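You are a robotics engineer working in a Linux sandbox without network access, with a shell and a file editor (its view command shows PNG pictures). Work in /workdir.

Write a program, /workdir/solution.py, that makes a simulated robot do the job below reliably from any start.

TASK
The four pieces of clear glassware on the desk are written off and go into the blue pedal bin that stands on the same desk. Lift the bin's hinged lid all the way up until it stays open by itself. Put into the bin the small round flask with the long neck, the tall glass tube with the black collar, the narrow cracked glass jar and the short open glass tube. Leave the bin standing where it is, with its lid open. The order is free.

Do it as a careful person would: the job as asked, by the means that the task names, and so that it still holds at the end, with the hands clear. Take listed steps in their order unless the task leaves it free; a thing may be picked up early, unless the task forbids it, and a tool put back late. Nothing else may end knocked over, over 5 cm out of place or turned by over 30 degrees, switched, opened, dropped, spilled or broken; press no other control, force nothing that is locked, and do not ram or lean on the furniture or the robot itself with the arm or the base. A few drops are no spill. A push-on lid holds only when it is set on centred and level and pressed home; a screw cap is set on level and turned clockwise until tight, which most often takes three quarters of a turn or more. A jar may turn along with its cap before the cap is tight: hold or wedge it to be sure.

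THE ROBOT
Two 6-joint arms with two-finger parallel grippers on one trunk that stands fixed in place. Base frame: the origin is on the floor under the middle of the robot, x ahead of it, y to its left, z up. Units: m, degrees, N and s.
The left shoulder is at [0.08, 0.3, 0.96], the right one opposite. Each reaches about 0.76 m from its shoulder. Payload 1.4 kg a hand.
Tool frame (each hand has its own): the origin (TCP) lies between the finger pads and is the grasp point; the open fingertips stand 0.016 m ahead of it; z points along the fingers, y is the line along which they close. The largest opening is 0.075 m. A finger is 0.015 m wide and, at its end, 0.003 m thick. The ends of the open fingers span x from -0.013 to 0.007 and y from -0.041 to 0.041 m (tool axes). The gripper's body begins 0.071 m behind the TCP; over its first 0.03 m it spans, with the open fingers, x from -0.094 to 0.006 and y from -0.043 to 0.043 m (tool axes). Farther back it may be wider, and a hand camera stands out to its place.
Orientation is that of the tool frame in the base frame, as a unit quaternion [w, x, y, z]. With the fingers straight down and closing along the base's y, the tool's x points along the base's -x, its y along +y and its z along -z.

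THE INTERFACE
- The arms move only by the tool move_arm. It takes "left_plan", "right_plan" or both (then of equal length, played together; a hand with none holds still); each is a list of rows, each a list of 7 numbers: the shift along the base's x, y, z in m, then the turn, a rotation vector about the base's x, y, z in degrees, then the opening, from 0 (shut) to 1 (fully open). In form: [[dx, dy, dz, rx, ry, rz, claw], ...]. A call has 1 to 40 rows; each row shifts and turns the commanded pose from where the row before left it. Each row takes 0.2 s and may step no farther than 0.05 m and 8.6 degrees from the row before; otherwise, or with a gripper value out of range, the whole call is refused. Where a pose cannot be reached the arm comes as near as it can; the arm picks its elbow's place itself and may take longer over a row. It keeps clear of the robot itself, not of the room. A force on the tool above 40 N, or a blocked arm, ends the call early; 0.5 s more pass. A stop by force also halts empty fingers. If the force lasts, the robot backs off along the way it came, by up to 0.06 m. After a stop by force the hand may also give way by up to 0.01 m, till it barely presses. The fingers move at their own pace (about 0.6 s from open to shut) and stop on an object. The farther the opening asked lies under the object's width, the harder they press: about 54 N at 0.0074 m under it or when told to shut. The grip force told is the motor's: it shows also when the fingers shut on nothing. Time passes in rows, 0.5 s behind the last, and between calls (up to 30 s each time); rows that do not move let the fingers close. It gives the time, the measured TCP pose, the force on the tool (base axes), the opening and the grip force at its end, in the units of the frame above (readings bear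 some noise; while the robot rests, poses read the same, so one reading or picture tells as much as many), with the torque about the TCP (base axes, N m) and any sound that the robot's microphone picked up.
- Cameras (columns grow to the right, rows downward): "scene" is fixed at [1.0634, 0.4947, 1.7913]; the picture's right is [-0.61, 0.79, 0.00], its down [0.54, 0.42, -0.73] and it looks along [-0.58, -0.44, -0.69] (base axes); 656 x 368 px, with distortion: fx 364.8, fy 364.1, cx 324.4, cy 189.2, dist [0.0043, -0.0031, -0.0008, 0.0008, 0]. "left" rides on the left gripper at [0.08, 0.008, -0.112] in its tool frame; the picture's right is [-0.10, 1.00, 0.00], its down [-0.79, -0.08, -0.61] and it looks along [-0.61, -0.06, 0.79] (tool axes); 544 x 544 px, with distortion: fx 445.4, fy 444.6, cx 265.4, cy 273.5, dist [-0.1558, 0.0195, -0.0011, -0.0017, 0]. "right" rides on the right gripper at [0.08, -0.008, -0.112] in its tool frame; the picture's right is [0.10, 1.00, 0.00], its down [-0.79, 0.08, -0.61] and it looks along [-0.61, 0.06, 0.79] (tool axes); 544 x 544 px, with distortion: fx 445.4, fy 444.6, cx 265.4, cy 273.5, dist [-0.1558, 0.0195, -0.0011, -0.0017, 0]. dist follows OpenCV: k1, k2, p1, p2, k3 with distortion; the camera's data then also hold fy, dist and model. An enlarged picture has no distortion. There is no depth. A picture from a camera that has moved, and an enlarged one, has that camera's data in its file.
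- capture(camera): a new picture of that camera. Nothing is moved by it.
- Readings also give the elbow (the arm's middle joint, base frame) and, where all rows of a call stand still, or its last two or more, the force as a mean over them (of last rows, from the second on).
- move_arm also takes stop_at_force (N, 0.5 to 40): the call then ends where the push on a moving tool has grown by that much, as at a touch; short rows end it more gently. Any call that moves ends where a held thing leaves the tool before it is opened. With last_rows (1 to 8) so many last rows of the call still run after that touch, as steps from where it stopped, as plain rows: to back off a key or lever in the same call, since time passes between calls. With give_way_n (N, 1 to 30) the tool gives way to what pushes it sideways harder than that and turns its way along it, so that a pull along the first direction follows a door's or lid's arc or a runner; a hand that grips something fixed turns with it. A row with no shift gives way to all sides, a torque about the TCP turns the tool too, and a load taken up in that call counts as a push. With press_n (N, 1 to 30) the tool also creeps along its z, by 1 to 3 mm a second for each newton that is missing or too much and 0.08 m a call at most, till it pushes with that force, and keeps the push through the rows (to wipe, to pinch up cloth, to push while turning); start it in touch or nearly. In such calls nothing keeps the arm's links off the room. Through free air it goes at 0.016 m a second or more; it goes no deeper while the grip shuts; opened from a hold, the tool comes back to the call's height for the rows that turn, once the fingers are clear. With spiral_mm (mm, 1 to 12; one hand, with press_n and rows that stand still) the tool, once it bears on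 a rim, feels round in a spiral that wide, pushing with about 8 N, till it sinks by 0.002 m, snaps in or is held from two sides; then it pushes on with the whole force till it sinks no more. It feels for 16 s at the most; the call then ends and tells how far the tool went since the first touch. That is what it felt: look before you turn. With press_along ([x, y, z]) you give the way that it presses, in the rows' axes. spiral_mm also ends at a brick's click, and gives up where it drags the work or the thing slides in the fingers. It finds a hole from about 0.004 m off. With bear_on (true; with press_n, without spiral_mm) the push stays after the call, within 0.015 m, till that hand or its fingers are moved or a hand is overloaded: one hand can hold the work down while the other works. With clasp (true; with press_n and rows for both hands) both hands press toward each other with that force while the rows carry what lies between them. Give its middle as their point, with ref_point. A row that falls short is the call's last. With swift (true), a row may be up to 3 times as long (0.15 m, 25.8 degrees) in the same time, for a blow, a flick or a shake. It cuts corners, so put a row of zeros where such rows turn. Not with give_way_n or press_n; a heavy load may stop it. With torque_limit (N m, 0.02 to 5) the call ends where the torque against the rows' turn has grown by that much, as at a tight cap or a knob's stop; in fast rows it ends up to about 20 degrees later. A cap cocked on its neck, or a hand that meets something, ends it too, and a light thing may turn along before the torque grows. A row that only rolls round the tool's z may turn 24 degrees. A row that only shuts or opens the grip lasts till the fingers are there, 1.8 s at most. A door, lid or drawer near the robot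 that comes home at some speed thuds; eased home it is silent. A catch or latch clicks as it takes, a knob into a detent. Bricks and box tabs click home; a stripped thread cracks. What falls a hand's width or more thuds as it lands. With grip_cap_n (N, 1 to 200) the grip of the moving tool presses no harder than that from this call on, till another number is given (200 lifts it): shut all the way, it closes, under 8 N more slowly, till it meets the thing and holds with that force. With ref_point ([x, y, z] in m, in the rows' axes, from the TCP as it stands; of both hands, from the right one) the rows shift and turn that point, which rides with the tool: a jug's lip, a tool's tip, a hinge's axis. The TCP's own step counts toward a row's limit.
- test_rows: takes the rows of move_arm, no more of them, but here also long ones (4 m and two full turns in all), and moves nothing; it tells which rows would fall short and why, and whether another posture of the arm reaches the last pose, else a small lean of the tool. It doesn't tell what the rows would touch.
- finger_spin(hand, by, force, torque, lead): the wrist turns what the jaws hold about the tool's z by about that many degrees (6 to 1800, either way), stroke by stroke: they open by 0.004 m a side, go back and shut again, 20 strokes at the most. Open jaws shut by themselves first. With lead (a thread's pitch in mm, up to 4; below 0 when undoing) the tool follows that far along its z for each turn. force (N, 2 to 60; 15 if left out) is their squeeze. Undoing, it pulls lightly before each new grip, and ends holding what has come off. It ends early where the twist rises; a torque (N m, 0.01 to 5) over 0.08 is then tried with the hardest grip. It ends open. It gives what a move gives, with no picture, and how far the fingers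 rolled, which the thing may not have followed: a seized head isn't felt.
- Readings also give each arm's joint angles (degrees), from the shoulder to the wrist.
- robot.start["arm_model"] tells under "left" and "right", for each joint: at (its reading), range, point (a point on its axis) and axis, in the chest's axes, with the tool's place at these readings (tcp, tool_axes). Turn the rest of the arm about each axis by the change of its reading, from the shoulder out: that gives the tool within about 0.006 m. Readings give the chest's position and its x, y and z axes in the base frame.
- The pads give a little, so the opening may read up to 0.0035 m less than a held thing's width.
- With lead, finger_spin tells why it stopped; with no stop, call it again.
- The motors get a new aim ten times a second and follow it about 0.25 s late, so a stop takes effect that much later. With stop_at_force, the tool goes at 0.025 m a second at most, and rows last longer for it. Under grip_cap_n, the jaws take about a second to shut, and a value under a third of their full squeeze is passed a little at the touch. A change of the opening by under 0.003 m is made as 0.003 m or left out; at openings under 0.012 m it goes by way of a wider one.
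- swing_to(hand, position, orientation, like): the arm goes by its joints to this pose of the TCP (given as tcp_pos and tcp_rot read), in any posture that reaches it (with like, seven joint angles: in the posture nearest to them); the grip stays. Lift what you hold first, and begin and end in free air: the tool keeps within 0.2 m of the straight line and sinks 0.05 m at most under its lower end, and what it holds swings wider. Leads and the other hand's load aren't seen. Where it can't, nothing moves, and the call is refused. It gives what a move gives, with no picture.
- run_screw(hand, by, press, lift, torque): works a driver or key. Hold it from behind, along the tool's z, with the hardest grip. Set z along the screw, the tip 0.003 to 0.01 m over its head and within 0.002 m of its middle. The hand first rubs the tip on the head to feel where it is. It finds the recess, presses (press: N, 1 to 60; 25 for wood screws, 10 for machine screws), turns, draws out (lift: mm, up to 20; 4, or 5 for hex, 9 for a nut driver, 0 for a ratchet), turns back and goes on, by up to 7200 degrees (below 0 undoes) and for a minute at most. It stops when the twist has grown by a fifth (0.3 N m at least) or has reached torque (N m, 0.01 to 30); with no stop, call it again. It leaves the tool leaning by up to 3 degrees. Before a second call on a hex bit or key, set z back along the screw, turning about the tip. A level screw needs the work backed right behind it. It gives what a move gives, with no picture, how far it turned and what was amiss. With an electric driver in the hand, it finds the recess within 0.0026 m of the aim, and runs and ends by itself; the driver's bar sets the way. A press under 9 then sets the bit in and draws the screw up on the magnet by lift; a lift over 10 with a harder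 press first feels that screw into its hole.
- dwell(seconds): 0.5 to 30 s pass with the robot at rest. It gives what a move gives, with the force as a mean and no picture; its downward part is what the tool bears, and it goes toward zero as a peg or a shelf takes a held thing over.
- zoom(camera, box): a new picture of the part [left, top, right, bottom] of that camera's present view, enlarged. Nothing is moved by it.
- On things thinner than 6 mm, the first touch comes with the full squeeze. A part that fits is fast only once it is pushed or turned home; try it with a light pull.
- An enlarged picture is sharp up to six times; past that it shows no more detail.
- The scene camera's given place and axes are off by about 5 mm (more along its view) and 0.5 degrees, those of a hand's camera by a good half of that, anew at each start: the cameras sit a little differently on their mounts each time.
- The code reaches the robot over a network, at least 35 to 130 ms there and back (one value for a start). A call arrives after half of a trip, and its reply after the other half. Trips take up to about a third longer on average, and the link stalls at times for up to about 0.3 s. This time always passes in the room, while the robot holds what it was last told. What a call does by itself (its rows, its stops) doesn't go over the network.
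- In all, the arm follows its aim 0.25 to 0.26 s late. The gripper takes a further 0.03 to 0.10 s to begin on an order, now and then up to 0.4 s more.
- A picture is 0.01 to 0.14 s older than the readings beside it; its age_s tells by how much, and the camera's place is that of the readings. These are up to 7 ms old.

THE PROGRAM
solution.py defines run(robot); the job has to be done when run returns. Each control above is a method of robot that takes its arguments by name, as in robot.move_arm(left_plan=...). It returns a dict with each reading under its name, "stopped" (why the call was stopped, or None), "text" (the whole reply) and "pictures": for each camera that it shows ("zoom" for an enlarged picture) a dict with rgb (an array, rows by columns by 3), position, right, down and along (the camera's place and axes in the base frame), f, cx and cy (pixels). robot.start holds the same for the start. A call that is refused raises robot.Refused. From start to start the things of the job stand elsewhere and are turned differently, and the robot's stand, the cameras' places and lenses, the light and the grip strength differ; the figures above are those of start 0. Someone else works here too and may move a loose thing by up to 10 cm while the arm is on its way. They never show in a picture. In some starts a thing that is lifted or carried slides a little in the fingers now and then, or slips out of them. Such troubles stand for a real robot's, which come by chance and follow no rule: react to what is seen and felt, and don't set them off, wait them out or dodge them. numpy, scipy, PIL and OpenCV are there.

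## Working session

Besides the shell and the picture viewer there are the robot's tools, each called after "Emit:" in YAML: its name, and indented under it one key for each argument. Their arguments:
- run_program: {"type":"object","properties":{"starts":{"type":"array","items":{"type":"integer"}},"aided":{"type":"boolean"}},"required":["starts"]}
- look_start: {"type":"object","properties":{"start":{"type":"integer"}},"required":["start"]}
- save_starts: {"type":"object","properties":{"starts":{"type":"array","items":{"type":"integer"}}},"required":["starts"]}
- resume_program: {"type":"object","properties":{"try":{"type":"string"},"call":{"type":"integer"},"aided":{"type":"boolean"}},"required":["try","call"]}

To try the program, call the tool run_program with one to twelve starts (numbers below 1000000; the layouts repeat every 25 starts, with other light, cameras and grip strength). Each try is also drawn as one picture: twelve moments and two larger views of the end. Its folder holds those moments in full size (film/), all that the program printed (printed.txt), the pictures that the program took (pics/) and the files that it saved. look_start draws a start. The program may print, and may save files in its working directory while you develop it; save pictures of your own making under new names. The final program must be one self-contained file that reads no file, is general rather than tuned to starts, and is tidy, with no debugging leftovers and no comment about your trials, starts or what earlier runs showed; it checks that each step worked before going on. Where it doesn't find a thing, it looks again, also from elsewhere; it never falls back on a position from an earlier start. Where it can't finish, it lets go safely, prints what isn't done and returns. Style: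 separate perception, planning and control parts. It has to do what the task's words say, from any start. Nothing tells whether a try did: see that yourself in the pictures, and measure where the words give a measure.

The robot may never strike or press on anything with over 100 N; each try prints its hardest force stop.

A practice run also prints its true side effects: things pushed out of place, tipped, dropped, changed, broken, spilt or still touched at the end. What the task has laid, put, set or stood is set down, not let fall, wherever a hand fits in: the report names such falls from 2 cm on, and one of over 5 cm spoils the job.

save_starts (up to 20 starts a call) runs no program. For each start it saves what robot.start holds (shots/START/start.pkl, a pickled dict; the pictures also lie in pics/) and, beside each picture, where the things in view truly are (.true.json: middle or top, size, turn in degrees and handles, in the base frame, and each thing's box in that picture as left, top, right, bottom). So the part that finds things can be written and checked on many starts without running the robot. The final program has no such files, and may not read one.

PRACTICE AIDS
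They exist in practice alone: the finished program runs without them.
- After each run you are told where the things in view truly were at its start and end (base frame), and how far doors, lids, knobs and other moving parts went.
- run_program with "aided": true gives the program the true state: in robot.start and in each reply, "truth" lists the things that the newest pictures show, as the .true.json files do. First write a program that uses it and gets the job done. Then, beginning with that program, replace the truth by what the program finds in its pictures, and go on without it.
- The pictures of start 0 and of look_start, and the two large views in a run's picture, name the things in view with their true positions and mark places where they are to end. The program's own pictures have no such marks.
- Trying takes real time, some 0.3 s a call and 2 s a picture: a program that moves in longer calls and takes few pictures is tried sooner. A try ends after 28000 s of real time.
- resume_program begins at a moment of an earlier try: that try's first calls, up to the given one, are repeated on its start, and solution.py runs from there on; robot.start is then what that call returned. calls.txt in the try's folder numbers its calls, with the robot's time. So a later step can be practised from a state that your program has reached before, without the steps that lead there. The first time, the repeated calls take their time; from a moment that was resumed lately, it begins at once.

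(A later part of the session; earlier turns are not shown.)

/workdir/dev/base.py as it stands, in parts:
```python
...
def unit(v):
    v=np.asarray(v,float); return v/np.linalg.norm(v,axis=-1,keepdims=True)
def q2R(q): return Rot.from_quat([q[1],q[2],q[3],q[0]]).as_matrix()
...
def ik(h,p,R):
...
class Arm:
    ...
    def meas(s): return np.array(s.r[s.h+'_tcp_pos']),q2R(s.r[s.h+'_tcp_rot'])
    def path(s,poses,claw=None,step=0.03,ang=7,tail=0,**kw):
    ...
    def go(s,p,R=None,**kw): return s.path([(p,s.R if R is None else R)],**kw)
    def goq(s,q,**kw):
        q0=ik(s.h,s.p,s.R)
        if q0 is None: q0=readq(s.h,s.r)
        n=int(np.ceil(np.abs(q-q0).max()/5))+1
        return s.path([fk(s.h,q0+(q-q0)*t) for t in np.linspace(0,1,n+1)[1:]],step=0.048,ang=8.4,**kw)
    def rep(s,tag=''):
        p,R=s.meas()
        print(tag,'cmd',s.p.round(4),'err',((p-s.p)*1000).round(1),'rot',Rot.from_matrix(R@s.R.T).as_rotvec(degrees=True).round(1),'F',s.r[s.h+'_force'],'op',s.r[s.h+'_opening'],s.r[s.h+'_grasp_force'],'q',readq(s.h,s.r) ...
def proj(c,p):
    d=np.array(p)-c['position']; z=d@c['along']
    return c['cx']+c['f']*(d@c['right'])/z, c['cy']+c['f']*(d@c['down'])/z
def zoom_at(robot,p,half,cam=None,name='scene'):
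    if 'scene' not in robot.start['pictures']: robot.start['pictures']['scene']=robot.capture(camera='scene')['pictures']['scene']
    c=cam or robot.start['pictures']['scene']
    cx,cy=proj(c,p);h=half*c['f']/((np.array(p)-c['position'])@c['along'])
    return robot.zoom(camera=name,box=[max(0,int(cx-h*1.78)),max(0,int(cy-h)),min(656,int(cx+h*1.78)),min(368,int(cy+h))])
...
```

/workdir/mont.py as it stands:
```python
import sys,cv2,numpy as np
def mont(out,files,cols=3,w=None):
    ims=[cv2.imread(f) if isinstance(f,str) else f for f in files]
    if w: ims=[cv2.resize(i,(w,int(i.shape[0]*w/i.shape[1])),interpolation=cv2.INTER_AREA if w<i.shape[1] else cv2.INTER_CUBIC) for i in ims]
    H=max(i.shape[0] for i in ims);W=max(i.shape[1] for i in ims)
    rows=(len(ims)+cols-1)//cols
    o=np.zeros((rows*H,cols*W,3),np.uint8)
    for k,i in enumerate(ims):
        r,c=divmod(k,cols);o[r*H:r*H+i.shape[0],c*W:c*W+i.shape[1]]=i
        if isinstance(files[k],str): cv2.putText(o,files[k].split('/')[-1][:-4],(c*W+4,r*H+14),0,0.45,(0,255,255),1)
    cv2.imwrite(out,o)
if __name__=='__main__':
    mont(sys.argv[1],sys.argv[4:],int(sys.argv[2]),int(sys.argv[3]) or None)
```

View /workdir/tmp/a.png

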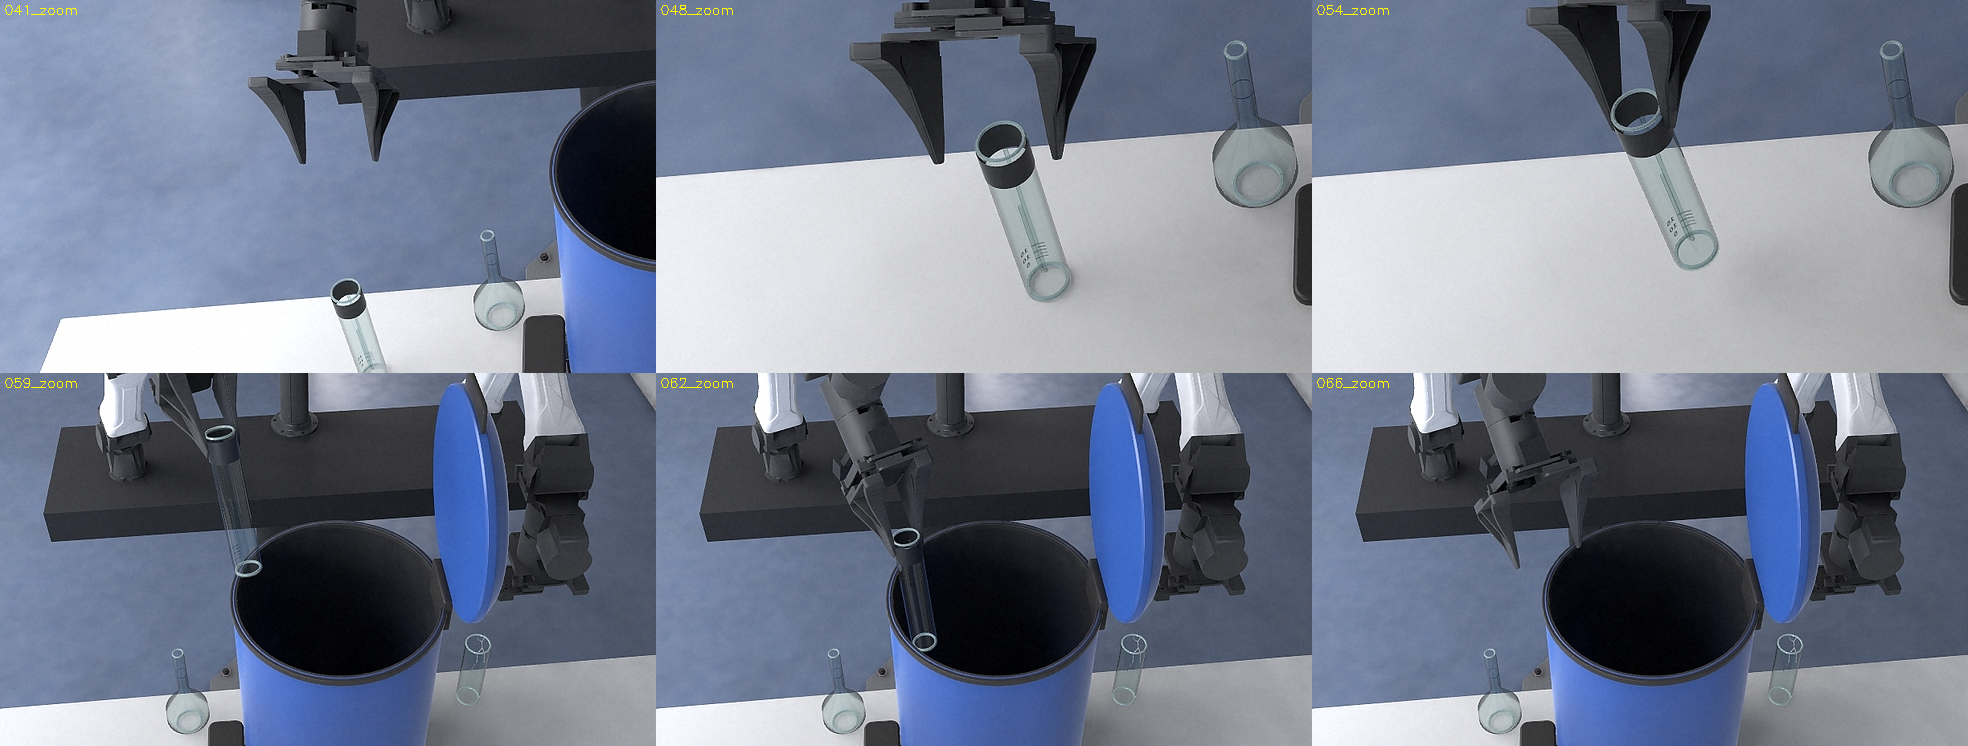

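View /workdir/tmp/b.png

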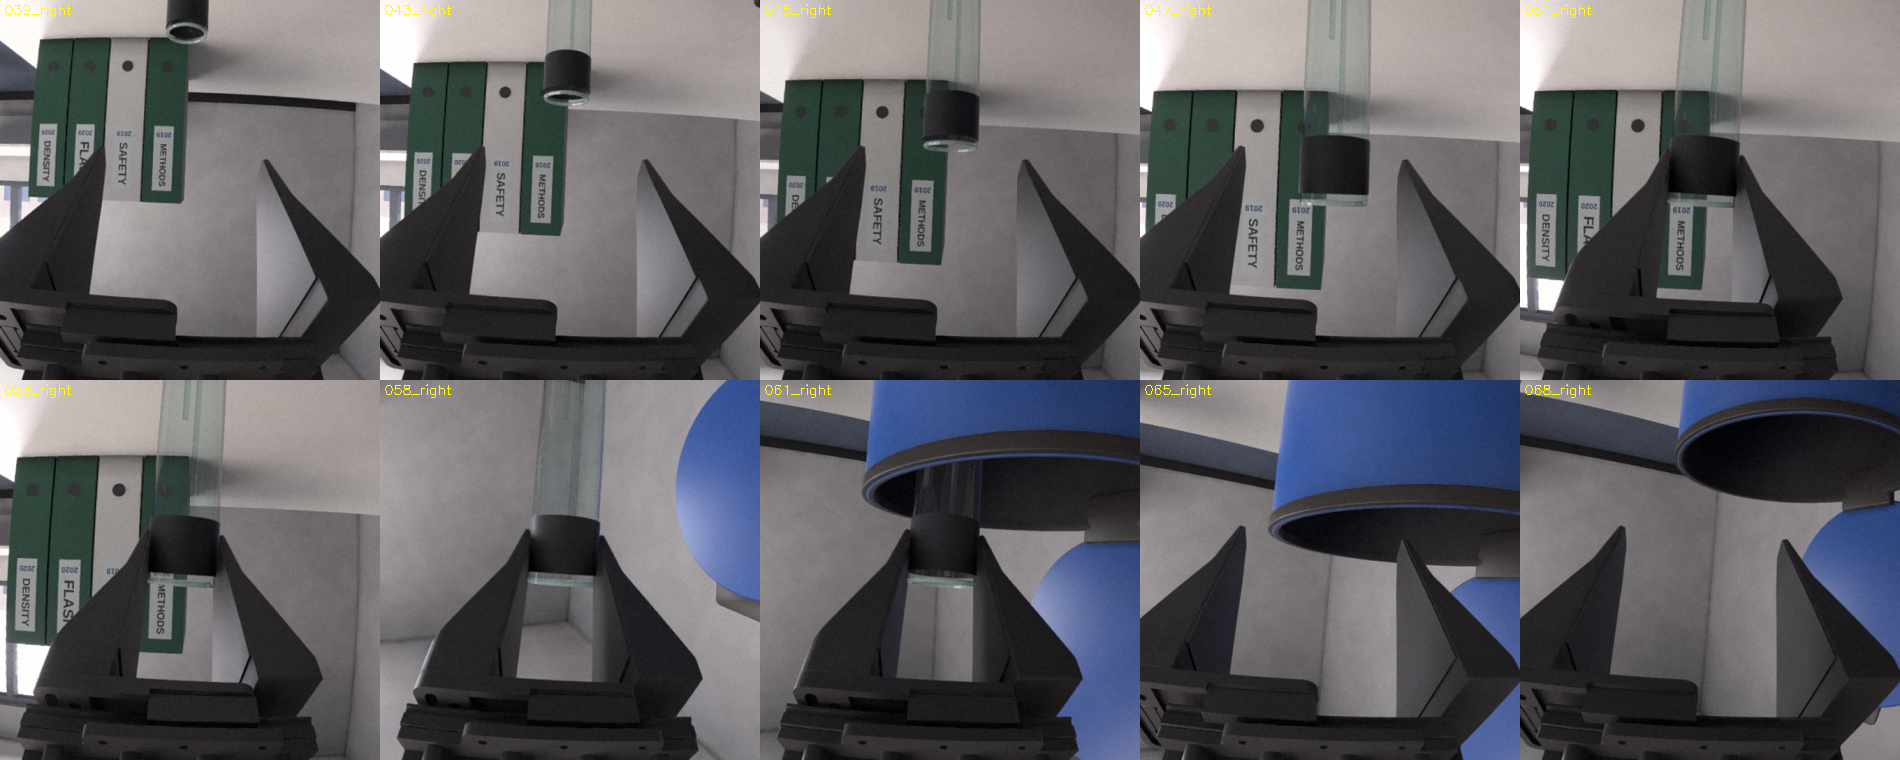

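```bash
cd /workdir; cat > dev/e3.py <<'E'
def run(robot):
    a=Arm(robot,'right');log=[]
    c=robot.start['pictures']['scene']
    a.go(a.p+[-0.03,0,0.08],claw=1)
    p=np.array([0.46,-0.36,1.2]);v=unit(p-c['position'])
    def shot(h=0.13):
        pp,R=a.meas();r=zoom_at(robot,pp-0.1*R[:,2],h);log.append((a.r,r['pictures']['zoom']))
    z=unit(np.cross(v,[0,0,1]));z=z*np.sign(z[1]);z=-z
    for kind,claw in(('y',1),('x',1),('x',0)):
        for sg in(1,-1):
            if kind=='y': y=sg*v;x=np.cross(y,z)
            else: x=sg*v;y=np.cross(z,x)
            R=np.stack([x,y,z],1);q=ik('right',p+[0,-0.05,0],R);print(kind,sg,q)
            if q is None: continue
            a.goq(q,claw=claw,tail=3);a.rep();shot()
            log.append((a.r,robot.capture(camera='right')['pictures']['right']))
    log.append((a.r,zoom_at(robot,[0.25,-0.3,1.1],0.25)['pictures']['zoom']))
    a.goq(np.array([-60,40,70,20,0,0.]));a.rep()
    log.append((a.r,zoom_at(robot,[0.2,-0.6,1.05],0.25)['pictures']['zoom']))
    pickle.dump(log,open('geo.pkl','wb'))
E
cat dev/base.py dev/e3.py > solution.py
```

```text
(no output)
```

Emit:
run_program:
  starts: [3]

```text
start 3: the program ran to its end; ended at 18 s after 13 calls; force stops 0; side effects: glass bin lid was not taken as far as it goes; picture: runs/009_start3/film.png
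truly, at the start (base frame, m): broken glass bin lid middle [0.59, -0.001, 1.093], turned to -0.0 degrees (shut 0.0, open 94.0); cracked jar middle [0.5, 0.214, 0.792], turned -137.0 degrees; broken glass bin middle [0.59, 0.0, 0.902], turned 0.0 degrees; volumetric flask middle [0.503, -0.203, 0.81], turned 109.0 degrees; corrosion tube middle [0.74, 0.316, 0.785], turned 114.0 degrees; viscometer tube middle [0.571, -0.352, 0.815], turned -51.0 degrees; broken glass bin pedal middle [0.59, -0.15, 0.769], turned to -0.0 degrees (shut 0.0, open 6.0)
truly, at the end (base frame, m): broken glass bin lid middle [0.59, -0.001, 1.093], turned to -0.0 degrees (shut 0.0, open 94.0); cracked jar middle [0.5, 0.214, 0.792], turned -137.0 degrees; broken glass bin middle [0.59, 0.0, 0.902], turned 0.0 degrees; volumetric flask middle [0.503, -0.203, 0.81], turned 109.0 degrees; corrosion tube middle [0.74, 0.316, 0.785], turned 114.0 degrees; viscometer tube middle [0.571, -0.352, 0.815], turned -51.0 degrees
truly, parts that move: broken glass bin lid turns from 0 (shut) to 94 (open) degrees: -0 at the start, -0 to -0 on the way, -0 at the end; broken glass bin pedal turns from 0 (shut) to 6 (open) degrees: -0 at the start, -0 to -0 on the way, -0 at the end
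y 1 None
y -1 [  6.8627308   -4.88779985 105.79661356 -10.90881371  77.68600263
  35.62379897]
 cmd [ 0.46 -0.41  1.2 ] err [ 0.4  0.2 -3.7] rot [-0.2  1.   0.4] F [1.7, -0.3, -0.6] op 0.075 0.0 q [  6.8  -4.9 106.1 -10.4  77.3  35.4]
x 1 [  8.81833457   8.15009317  94.67457224 -12.82466541  79.6416064
 -54.37620103]
 cmd [ 0.46 -0.41  1.2 ] err [-1.9 -2.4  1.8] rot [ 0.1 -0.7  0.2] F [-3.2, -1.6, -1.4] op 0.075 0.1 q [  8.5   7.5  95.2 -13.8  79.2 -54.7]
x -1 None
x 1 [  8.81833457   8.15009317  94.67457224 -12.82466541  79.6416064
 -54.37620103]
 cmd [ 0.46 -0.41  1.2 ] err [-2.  -2.1  0.3] rot [0.1 0.1 0.3] F [-3.3, -0.4, -2.0] op 0.0 38.9 q [  8.5   7.5  94.9 -11.6  79.2 -53.7]
x -1 None
 cmd [ 0.3582 -0.8164  0.9468] err [-3.9 -0.7  6. ] rot [-1.  -0.1 -0.1] F [-5.0, 9.1, -1.6] op 0.0 39.1 q [-60.3  38.8  71.1  19.2   0.   -0.5]
```

```bash
cd /workdir; d=$(ls -d runs/* | tail -1); ls $d; cat > dev/t.py <<E
import sys; sys.path.insert(0,'/workdir/dev');sys.path.insert(0,'/workdir')
from base import *
from mont import mont
log=pickle.load(open('$d/geo.pkl','rb'));ims=[]
for r,c in log:
    if 'dist' in c: continue
    im=cv2.resize(c['rgb'][:,:,::-1],None,fx=1.5,fy=1.5);im=(255*(im/255.)**0.7).astype(np.uint8);p=np.array(r['right_tcp_pos']);R=q2R(r['right_tcp_rot'])
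    ax=1 if abs(R[:,0]@c['along'])>abs(R[:,1]@c['along']) else 0
    P=lambda t:tuple(int(1.5*v) for v in proj(c,p+R@t))
    if c['f']>900:
      for u in np.arange(-0.12,0.121,0.02):
        for z in np.arange(-0.24,0.03,0.02):
            t=np.zeros(3);t[ax]=u;t[2]=z
            cv2.circle(im,P(t),2,(0,0,255) if abs(u)<1e-6 or abs(z)<1e-6 else (0,255,0),-1)
    ims.append(im)
mont('tmp/a.png',ims,2)
E
python3 dev/t.py
```

```text
calls.txt
film
film.png
geo.pkl
pics
printed.txt
solution.py
```

View /workdir/tmp/a.png

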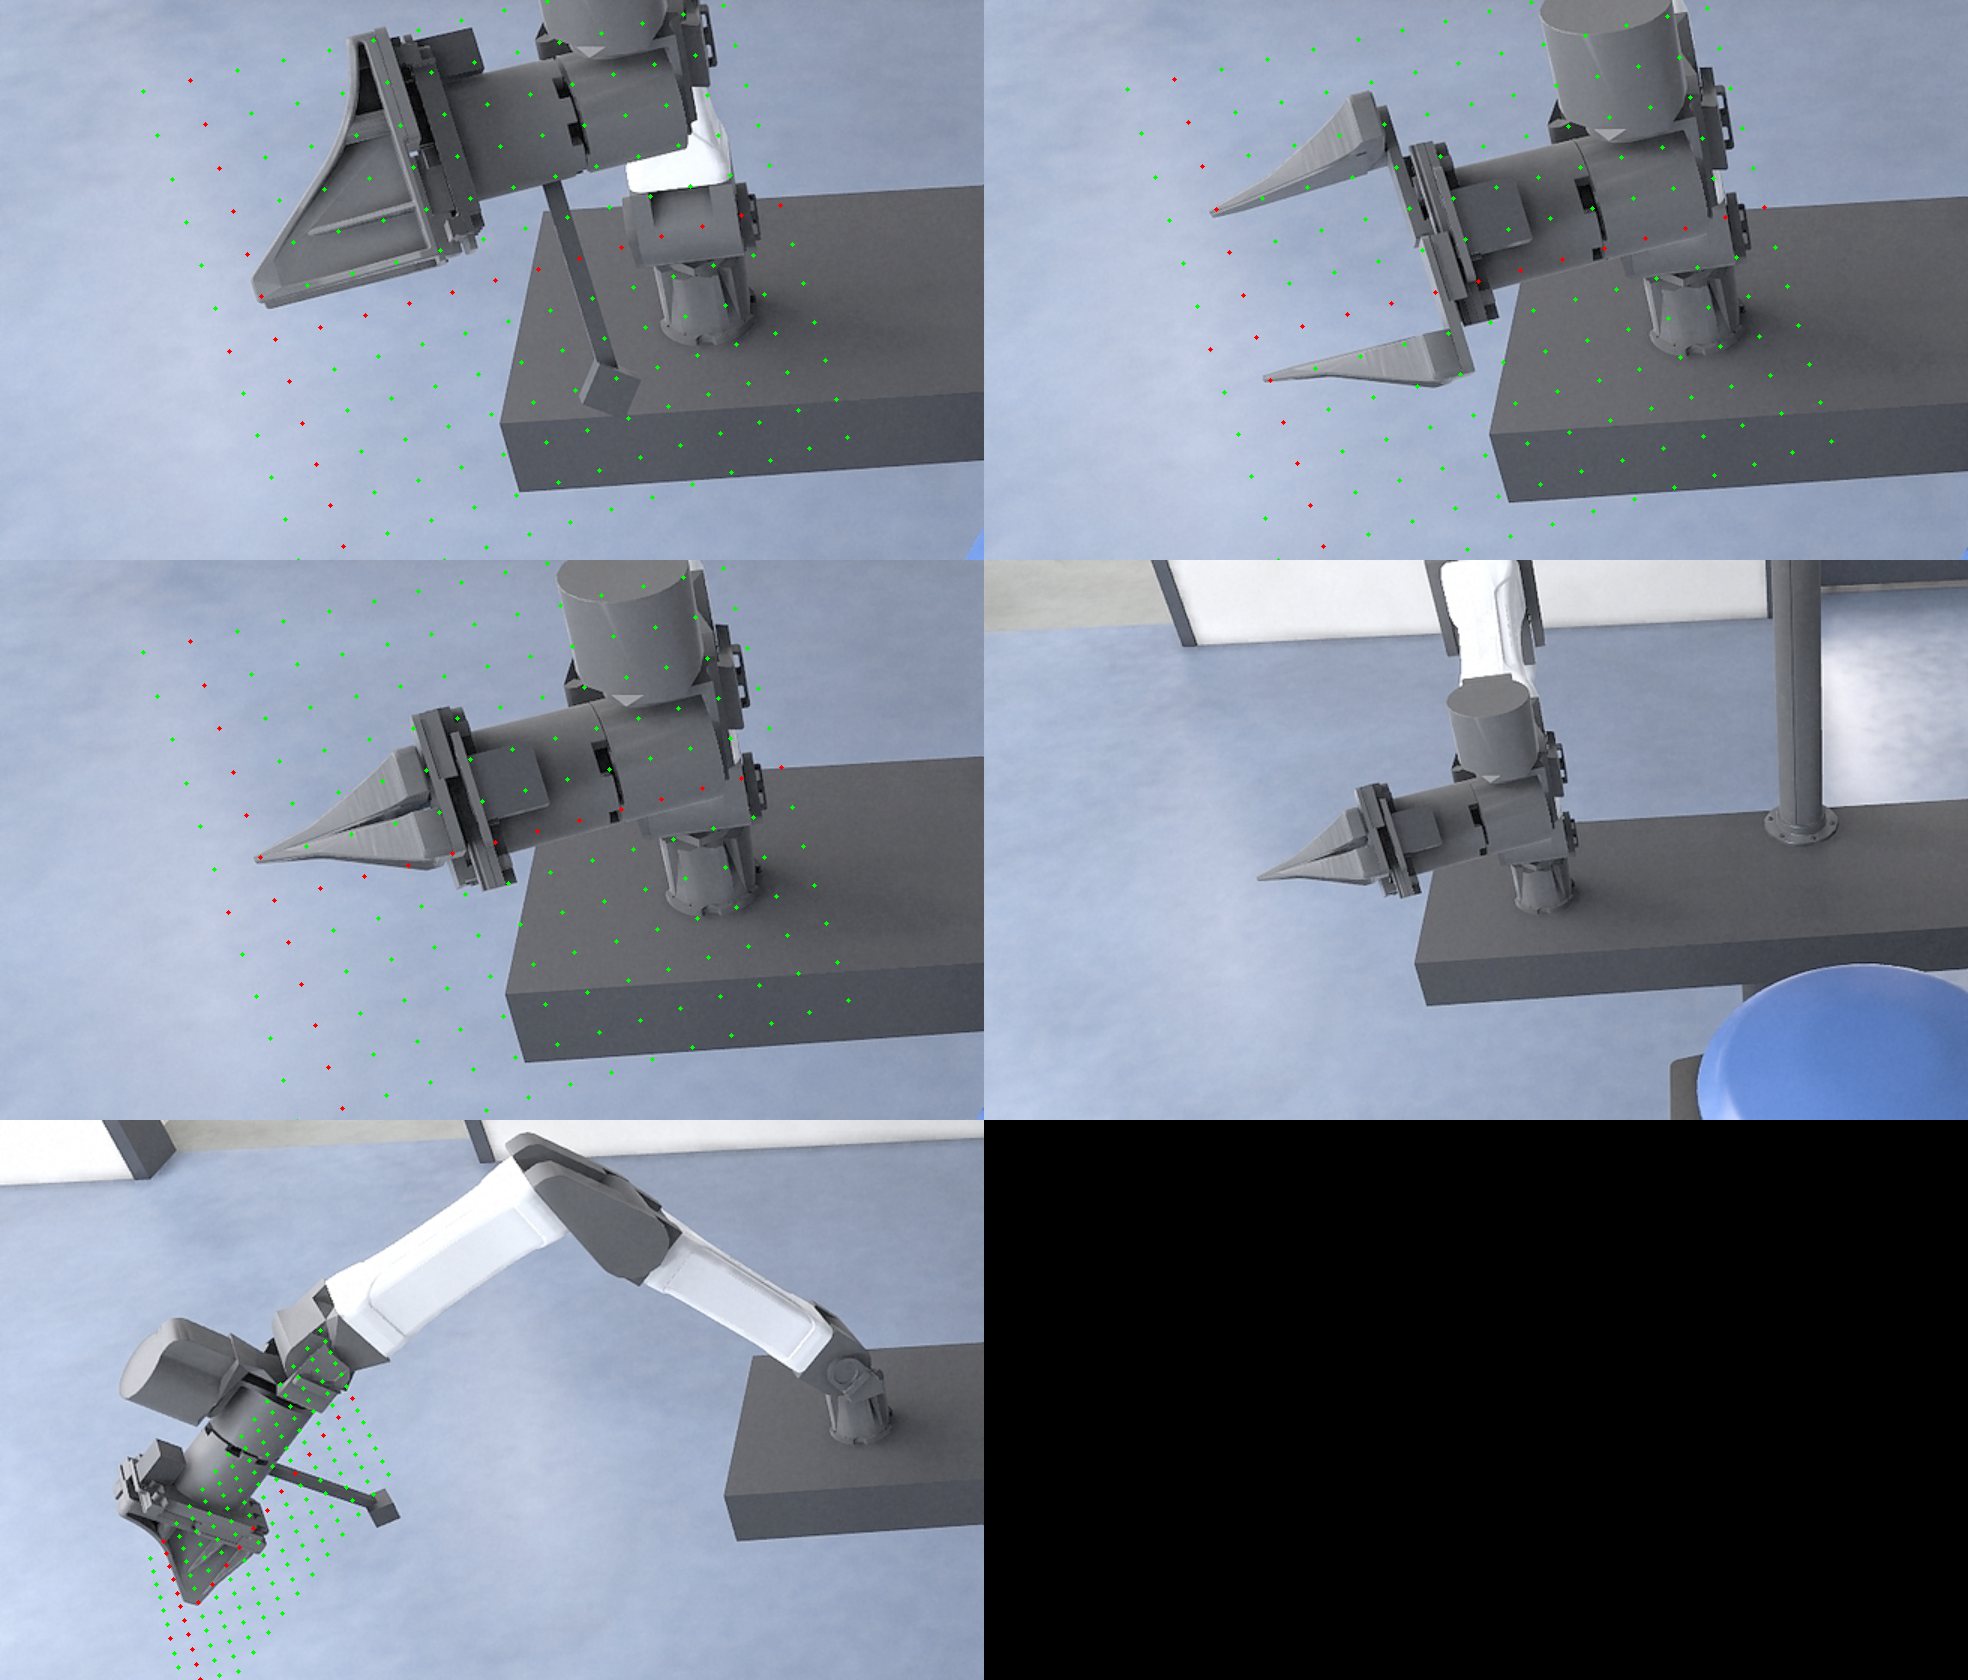

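```bash
cd /workdir; cat > dev/t.py <<'E'
import sys,glob; sys.path.insert(0,'/workdir/dev');sys.path.insert(0,'/workdir')
from base import *
from mont import mont
def feat(im,s):
    L=np.log(cv2.GaussianBlur(im.astype(np.float32),(0,0),s)+8)
    g=L[...,1]-0.55*L[...,2]-0.45*L[...,0]
    g=g-np.median(g)
    return cv2.applyColorMap(np.clip(g*1500+80,0,255).astype(np.uint8),cv2.COLORMAP_TURBO)
ims=[]
for s in (1,4,5,7,12,21):
    im=cv2.imread(f'shots/{s}/pics/000_scene.png');ims+=[feat(im,0.8)]
for f in ('runs/005_start3/pics/002_zoom.png','runs/005_start3/pics/003_zoom.png','runs/008_start3/pics/041_zoom.png'):
    ims+=[feat(cv2.imread(f),0.8)]
mont('tmp/a.png',ims,3)
ims=[]
for f in ('runs/008_start3/pics/043_right.png','shots/0/pics/000_left.png','shots/4/pics/000_right.png','shots/7/pics/000_left.png'):
    im=cv2.imread(f);ims+=[im,feat(im,0.8)]
mont('tmp/b.png',ims,4,450)
import json
for s in range(25):
    d=pickle.load(open(f'shots/{s}/start.pkl','rb'));print(s,d['left_tcp_pos'],d['right_tcp_pos'],end=' | ' if s%2==0 else '\n')
E
python3 dev/t.py
```

```text
0 [0.3968, 0.2973, 0.8845] [0.396, -0.2999, 0.8845] | 1 [0.3984, 0.3005, 0.8857] [0.3974, -0.2996, 0.8844]
2 [0.3982, 0.2972, 0.8849] [0.3063, -0.2999, 0.8842] | 3 [0.3986, 0.2976, 0.8849] [0.3965, -0.2989, 0.884]
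4 [0.3974, 0.2971, 0.8855] [0.3974, -0.2991, 0.8844] | 5 [0.3976, 0.2989, 0.8851] [0.3963, -0.2986, 0.8843]
6 [0.3988, 0.2971, 0.8851] [0.394, -0.3001, 0.8844] | 7 [0.3969, 0.2981, 0.8858] [0.3981, -0.3005, 0.8843]
8 [0.3985, 0.3009, 0.886] [0.3965, -0.299, 0.885] | 9 [0.396, 0.2976, 0.888] [0.3969, -0.2986, 0.884]
10 [0.3978, 0.298, 0.8847] [0.3974, -0.2988, 0.8839] | 11 [0.3974, 0.2999, 0.8862] [0.3976, -0.299, 0.8853]
12 [0.397, 0.2974, 0.8854] [0.398, -0.2981, 0.8847] | 13 [0.3978, 0.3009, 0.8856] [0.399, -0.2964, 0.8844]
14 [0.3976, 0.2976, 0.8849] [0.3966, -0.2989, 0.8843] | 15 [0.398, 0.2974, 0.8846] [0.3968, -0.298, 0.8841]
16 [0.398, 0.3001, 0.885] [0.3973, -0.3001, 0.8841] | 17 [0.3979, 0.2976, 0.885] [0.3969, -0.2998, 0.8841]
18 [0.3975, 0.2976, 0.8854] [0.3974, -0.2976, 0.8842] | 19 [0.398, 0.2974, 0.8853] [0.3972, -0.2974, 0.8841]
20 [0.3988, 0.2983, 0.8848] [0.3959, -0.299, 0.884] | 21 [0.3973, 0.2994, 0.885] [0.3972, -0.2998, 0.884]
22 [0.3975, 0.2974, 0.885] [0.399, -0.2993, 0.884] | 23 [0.3973, 0.3006, 0.8851] [0.398, -0.3024, 0.8824]
24 [0.3963, 0.297, 0.8886] [0.3986, -0.299, 0.8844] | 
```

View /workdir/tmp/a.png

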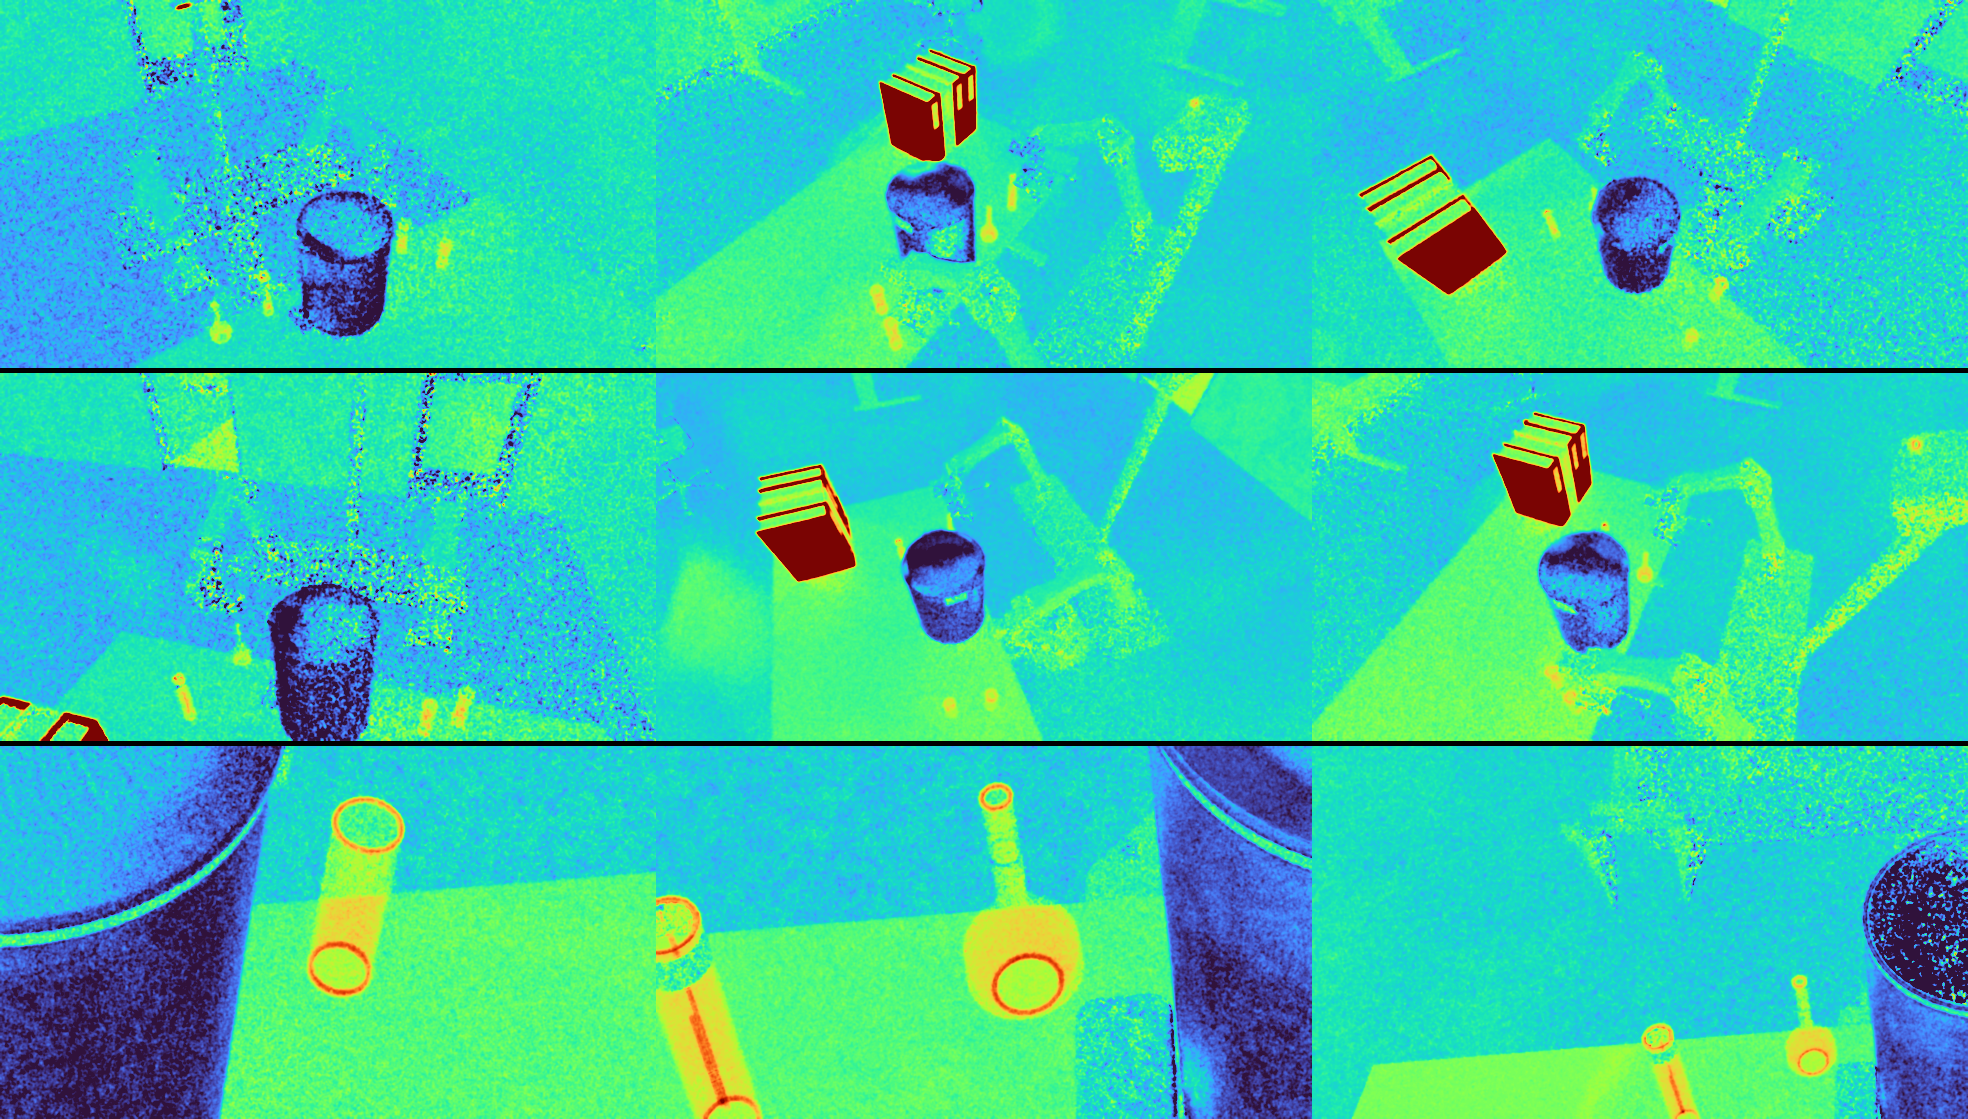

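View /workdir/tmp/b.png

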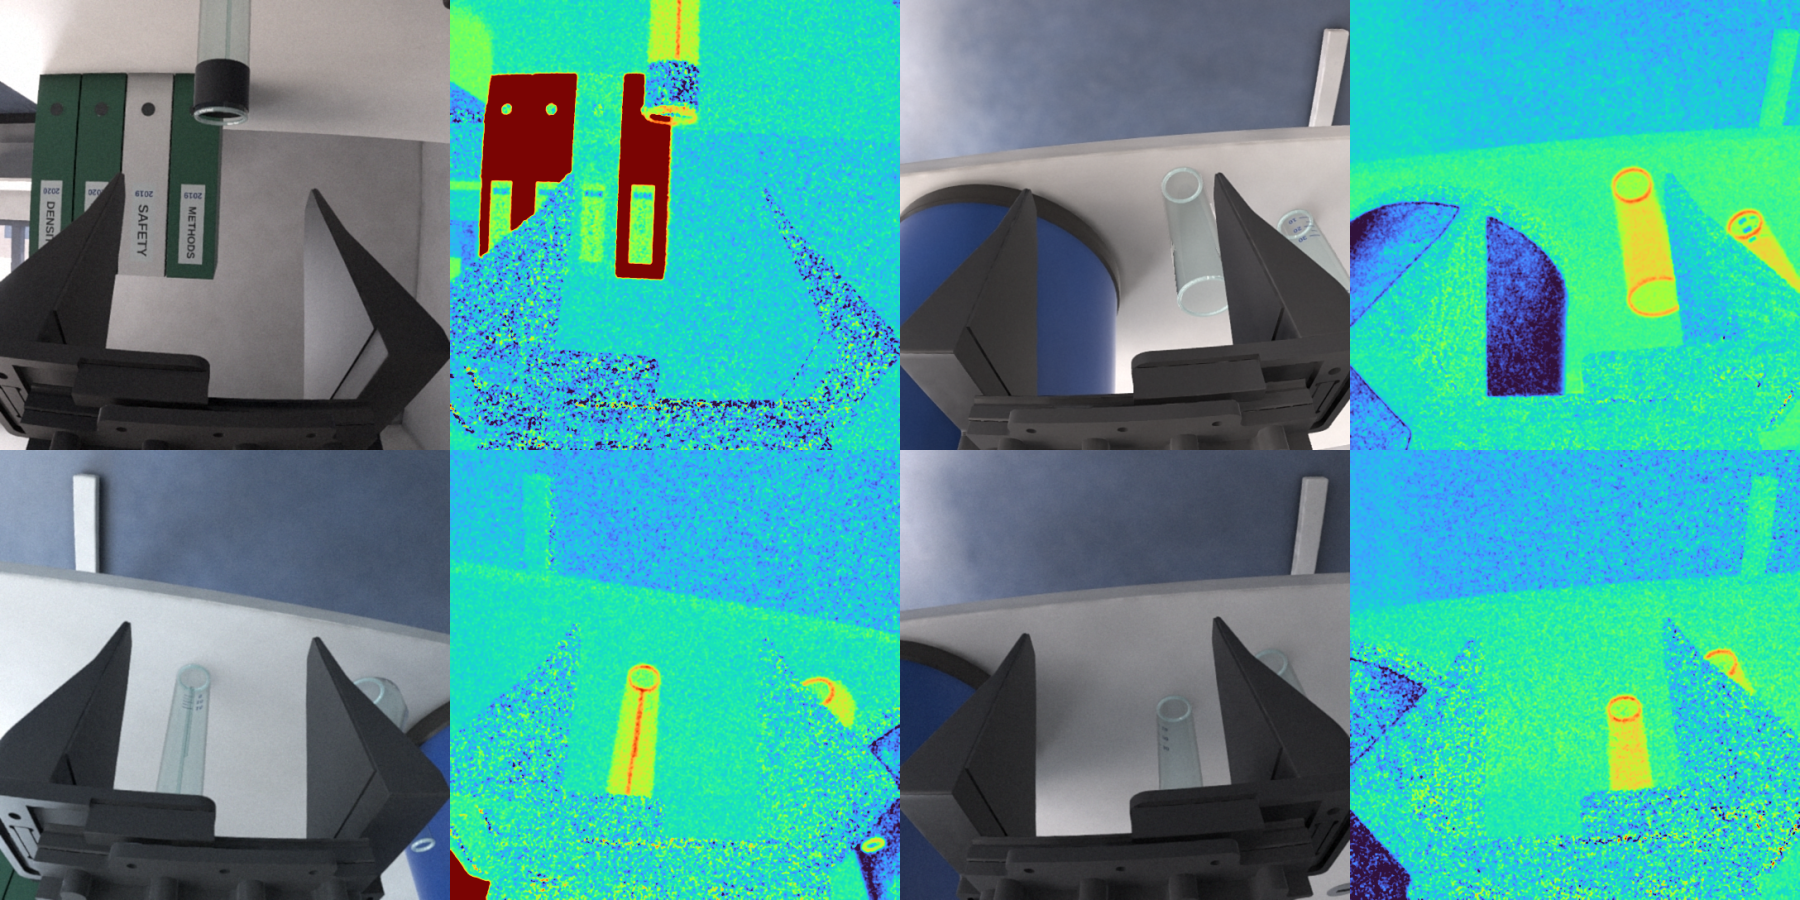

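```bash
cd /workdir; cat > dev/t.py <<'E'
import sys,glob,json; sys.path.insert(0,'/workdir/dev');sys.path.insert(0,'/workdir')
from base import *
from mont import mont
def load(f):
    c=json.load(open(f[:-4]+'.json'));c={k:np.array(v) if isinstance(v,list) else v for k,v in c.items()};c['im']=cv2.imread(f);return c
def back(c,u,v,z):
    d=c['along']+c['right']*(u-c['cx'])/c['f']+c['down']*(v-c['cy'])/c['f'];return c['position']+d*(z-c['position'][2])/d[2]
def ring(im,c,ctr,r,k,col=(0,0,255),n=48):
    for a in np.linspace(0,6.283,n):
        u,v=proj(c,np.array(ctr)+[r*np.cos(a),r*np.sin(a),0]);cv2.circle(im,(int(k*(u+.5)),int(k*(v+.5))),1,col,-1)
c=load('runs/005_start3/pics/003_zoom.png');k=3
im=cv2.resize(c['im'],None,fx=k,fy=k)
p=back(c,373,240,0.732);print(p,back(c,340,51,0.889))
for z,r in ((0.002,0.017),(0.012,0.027),(0.028,0.031),(0.045,0.026),(0.062,0.012),(0.075,0.008),(0.159,0.008)): ring(im,c,p+[0,0,z-0.002],r,k)
ims=[im[50:900,700:1500]]
c=load('runs/005_start3/pics/001_zoom.png');k=3
im=cv2.resize(c['im'],None,fx=k,fy=k);o=p-[0.503,-0.203,0.732];print(o)
b=np.array([0.59,0,0])+o
for z,r in ((1.075,0.125),(1.09,0.125),(1.115,0.09),(0.95,0.122)): ring(im,c,b+[0,0,z],r,k,n=150)
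for uv in((165,156),(163,219),(193,224)): print('tab',back(c,*uv,1.083)-b)
ims+=[im[150:1000,450:1600]]
mont('tmp/a.png',ims,2)
c=load('runs/005_start3/pics/003_zoom.png')
for uv in((420,260),(515,250)): print('pedal',back(c,*uv,0.775)-b)
print('edge',back(c,100,183,0.73)-o,back(c,480,151,0.73)-o)
for s,uv in((0,(172,317)),(0,(209,186)),(5,(194,252)),(5,(140,293)),(5,(236,138)),(4,(283,162)),(4,(320,130)),(3,(95,287)),(3,(545,250)),(2,(74,291)),(2,(553,274)),(1,(483,197)),(8,(472,165))):
    c=load(f'shots/{s}/pics/000_scene.png');print(s,back(c,*uv,0.73).round(3))
E
python3 dev/t.py
```

```text
[ 0.4803427 -0.1894536  0.732    ] [ 0.47955671 -0.19079207  0.889     ]
[-0.0226573  0.0135464  0.       ]
tab [-0.03528408 -0.14375016  1.083     ]
tab [ 0.03393631 -0.14665548  1.083     ]
tab [ 0.04167949 -0.12348379  1.083     ]
pedal [-0.04132188 -0.1749545   0.775     ]
pedal [-0.04208636 -0.12625373  0.775     ]
edge [ 0.44766524 -0.35290636  0.73      ] [ 0.44874739 -0.14378178  0.73      ]
0 [ 0.914 -0.214  0.73 ]
0 [ 0.455 -0.595  0.73 ]
5 [ 0.913 -0.321  0.73 ]
5 [ 1.132 -0.318  0.73 ]
5 [ 0.451 -0.695  0.73 ]
4 [ 0.9   -0.335  0.73 ]
4 [ 0.898 -0.59   0.73 ]
3 [ 0.422 -0.74   0.73 ]
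3 [0.433 0.778 0.73 ]
2 [ 0.438 -0.999  0.73 ]
2 [0.438 0.508 0.73 ]
1 [0.443 0.827 0.73 ]
8 [0.463 0.593 0.73 ]
```

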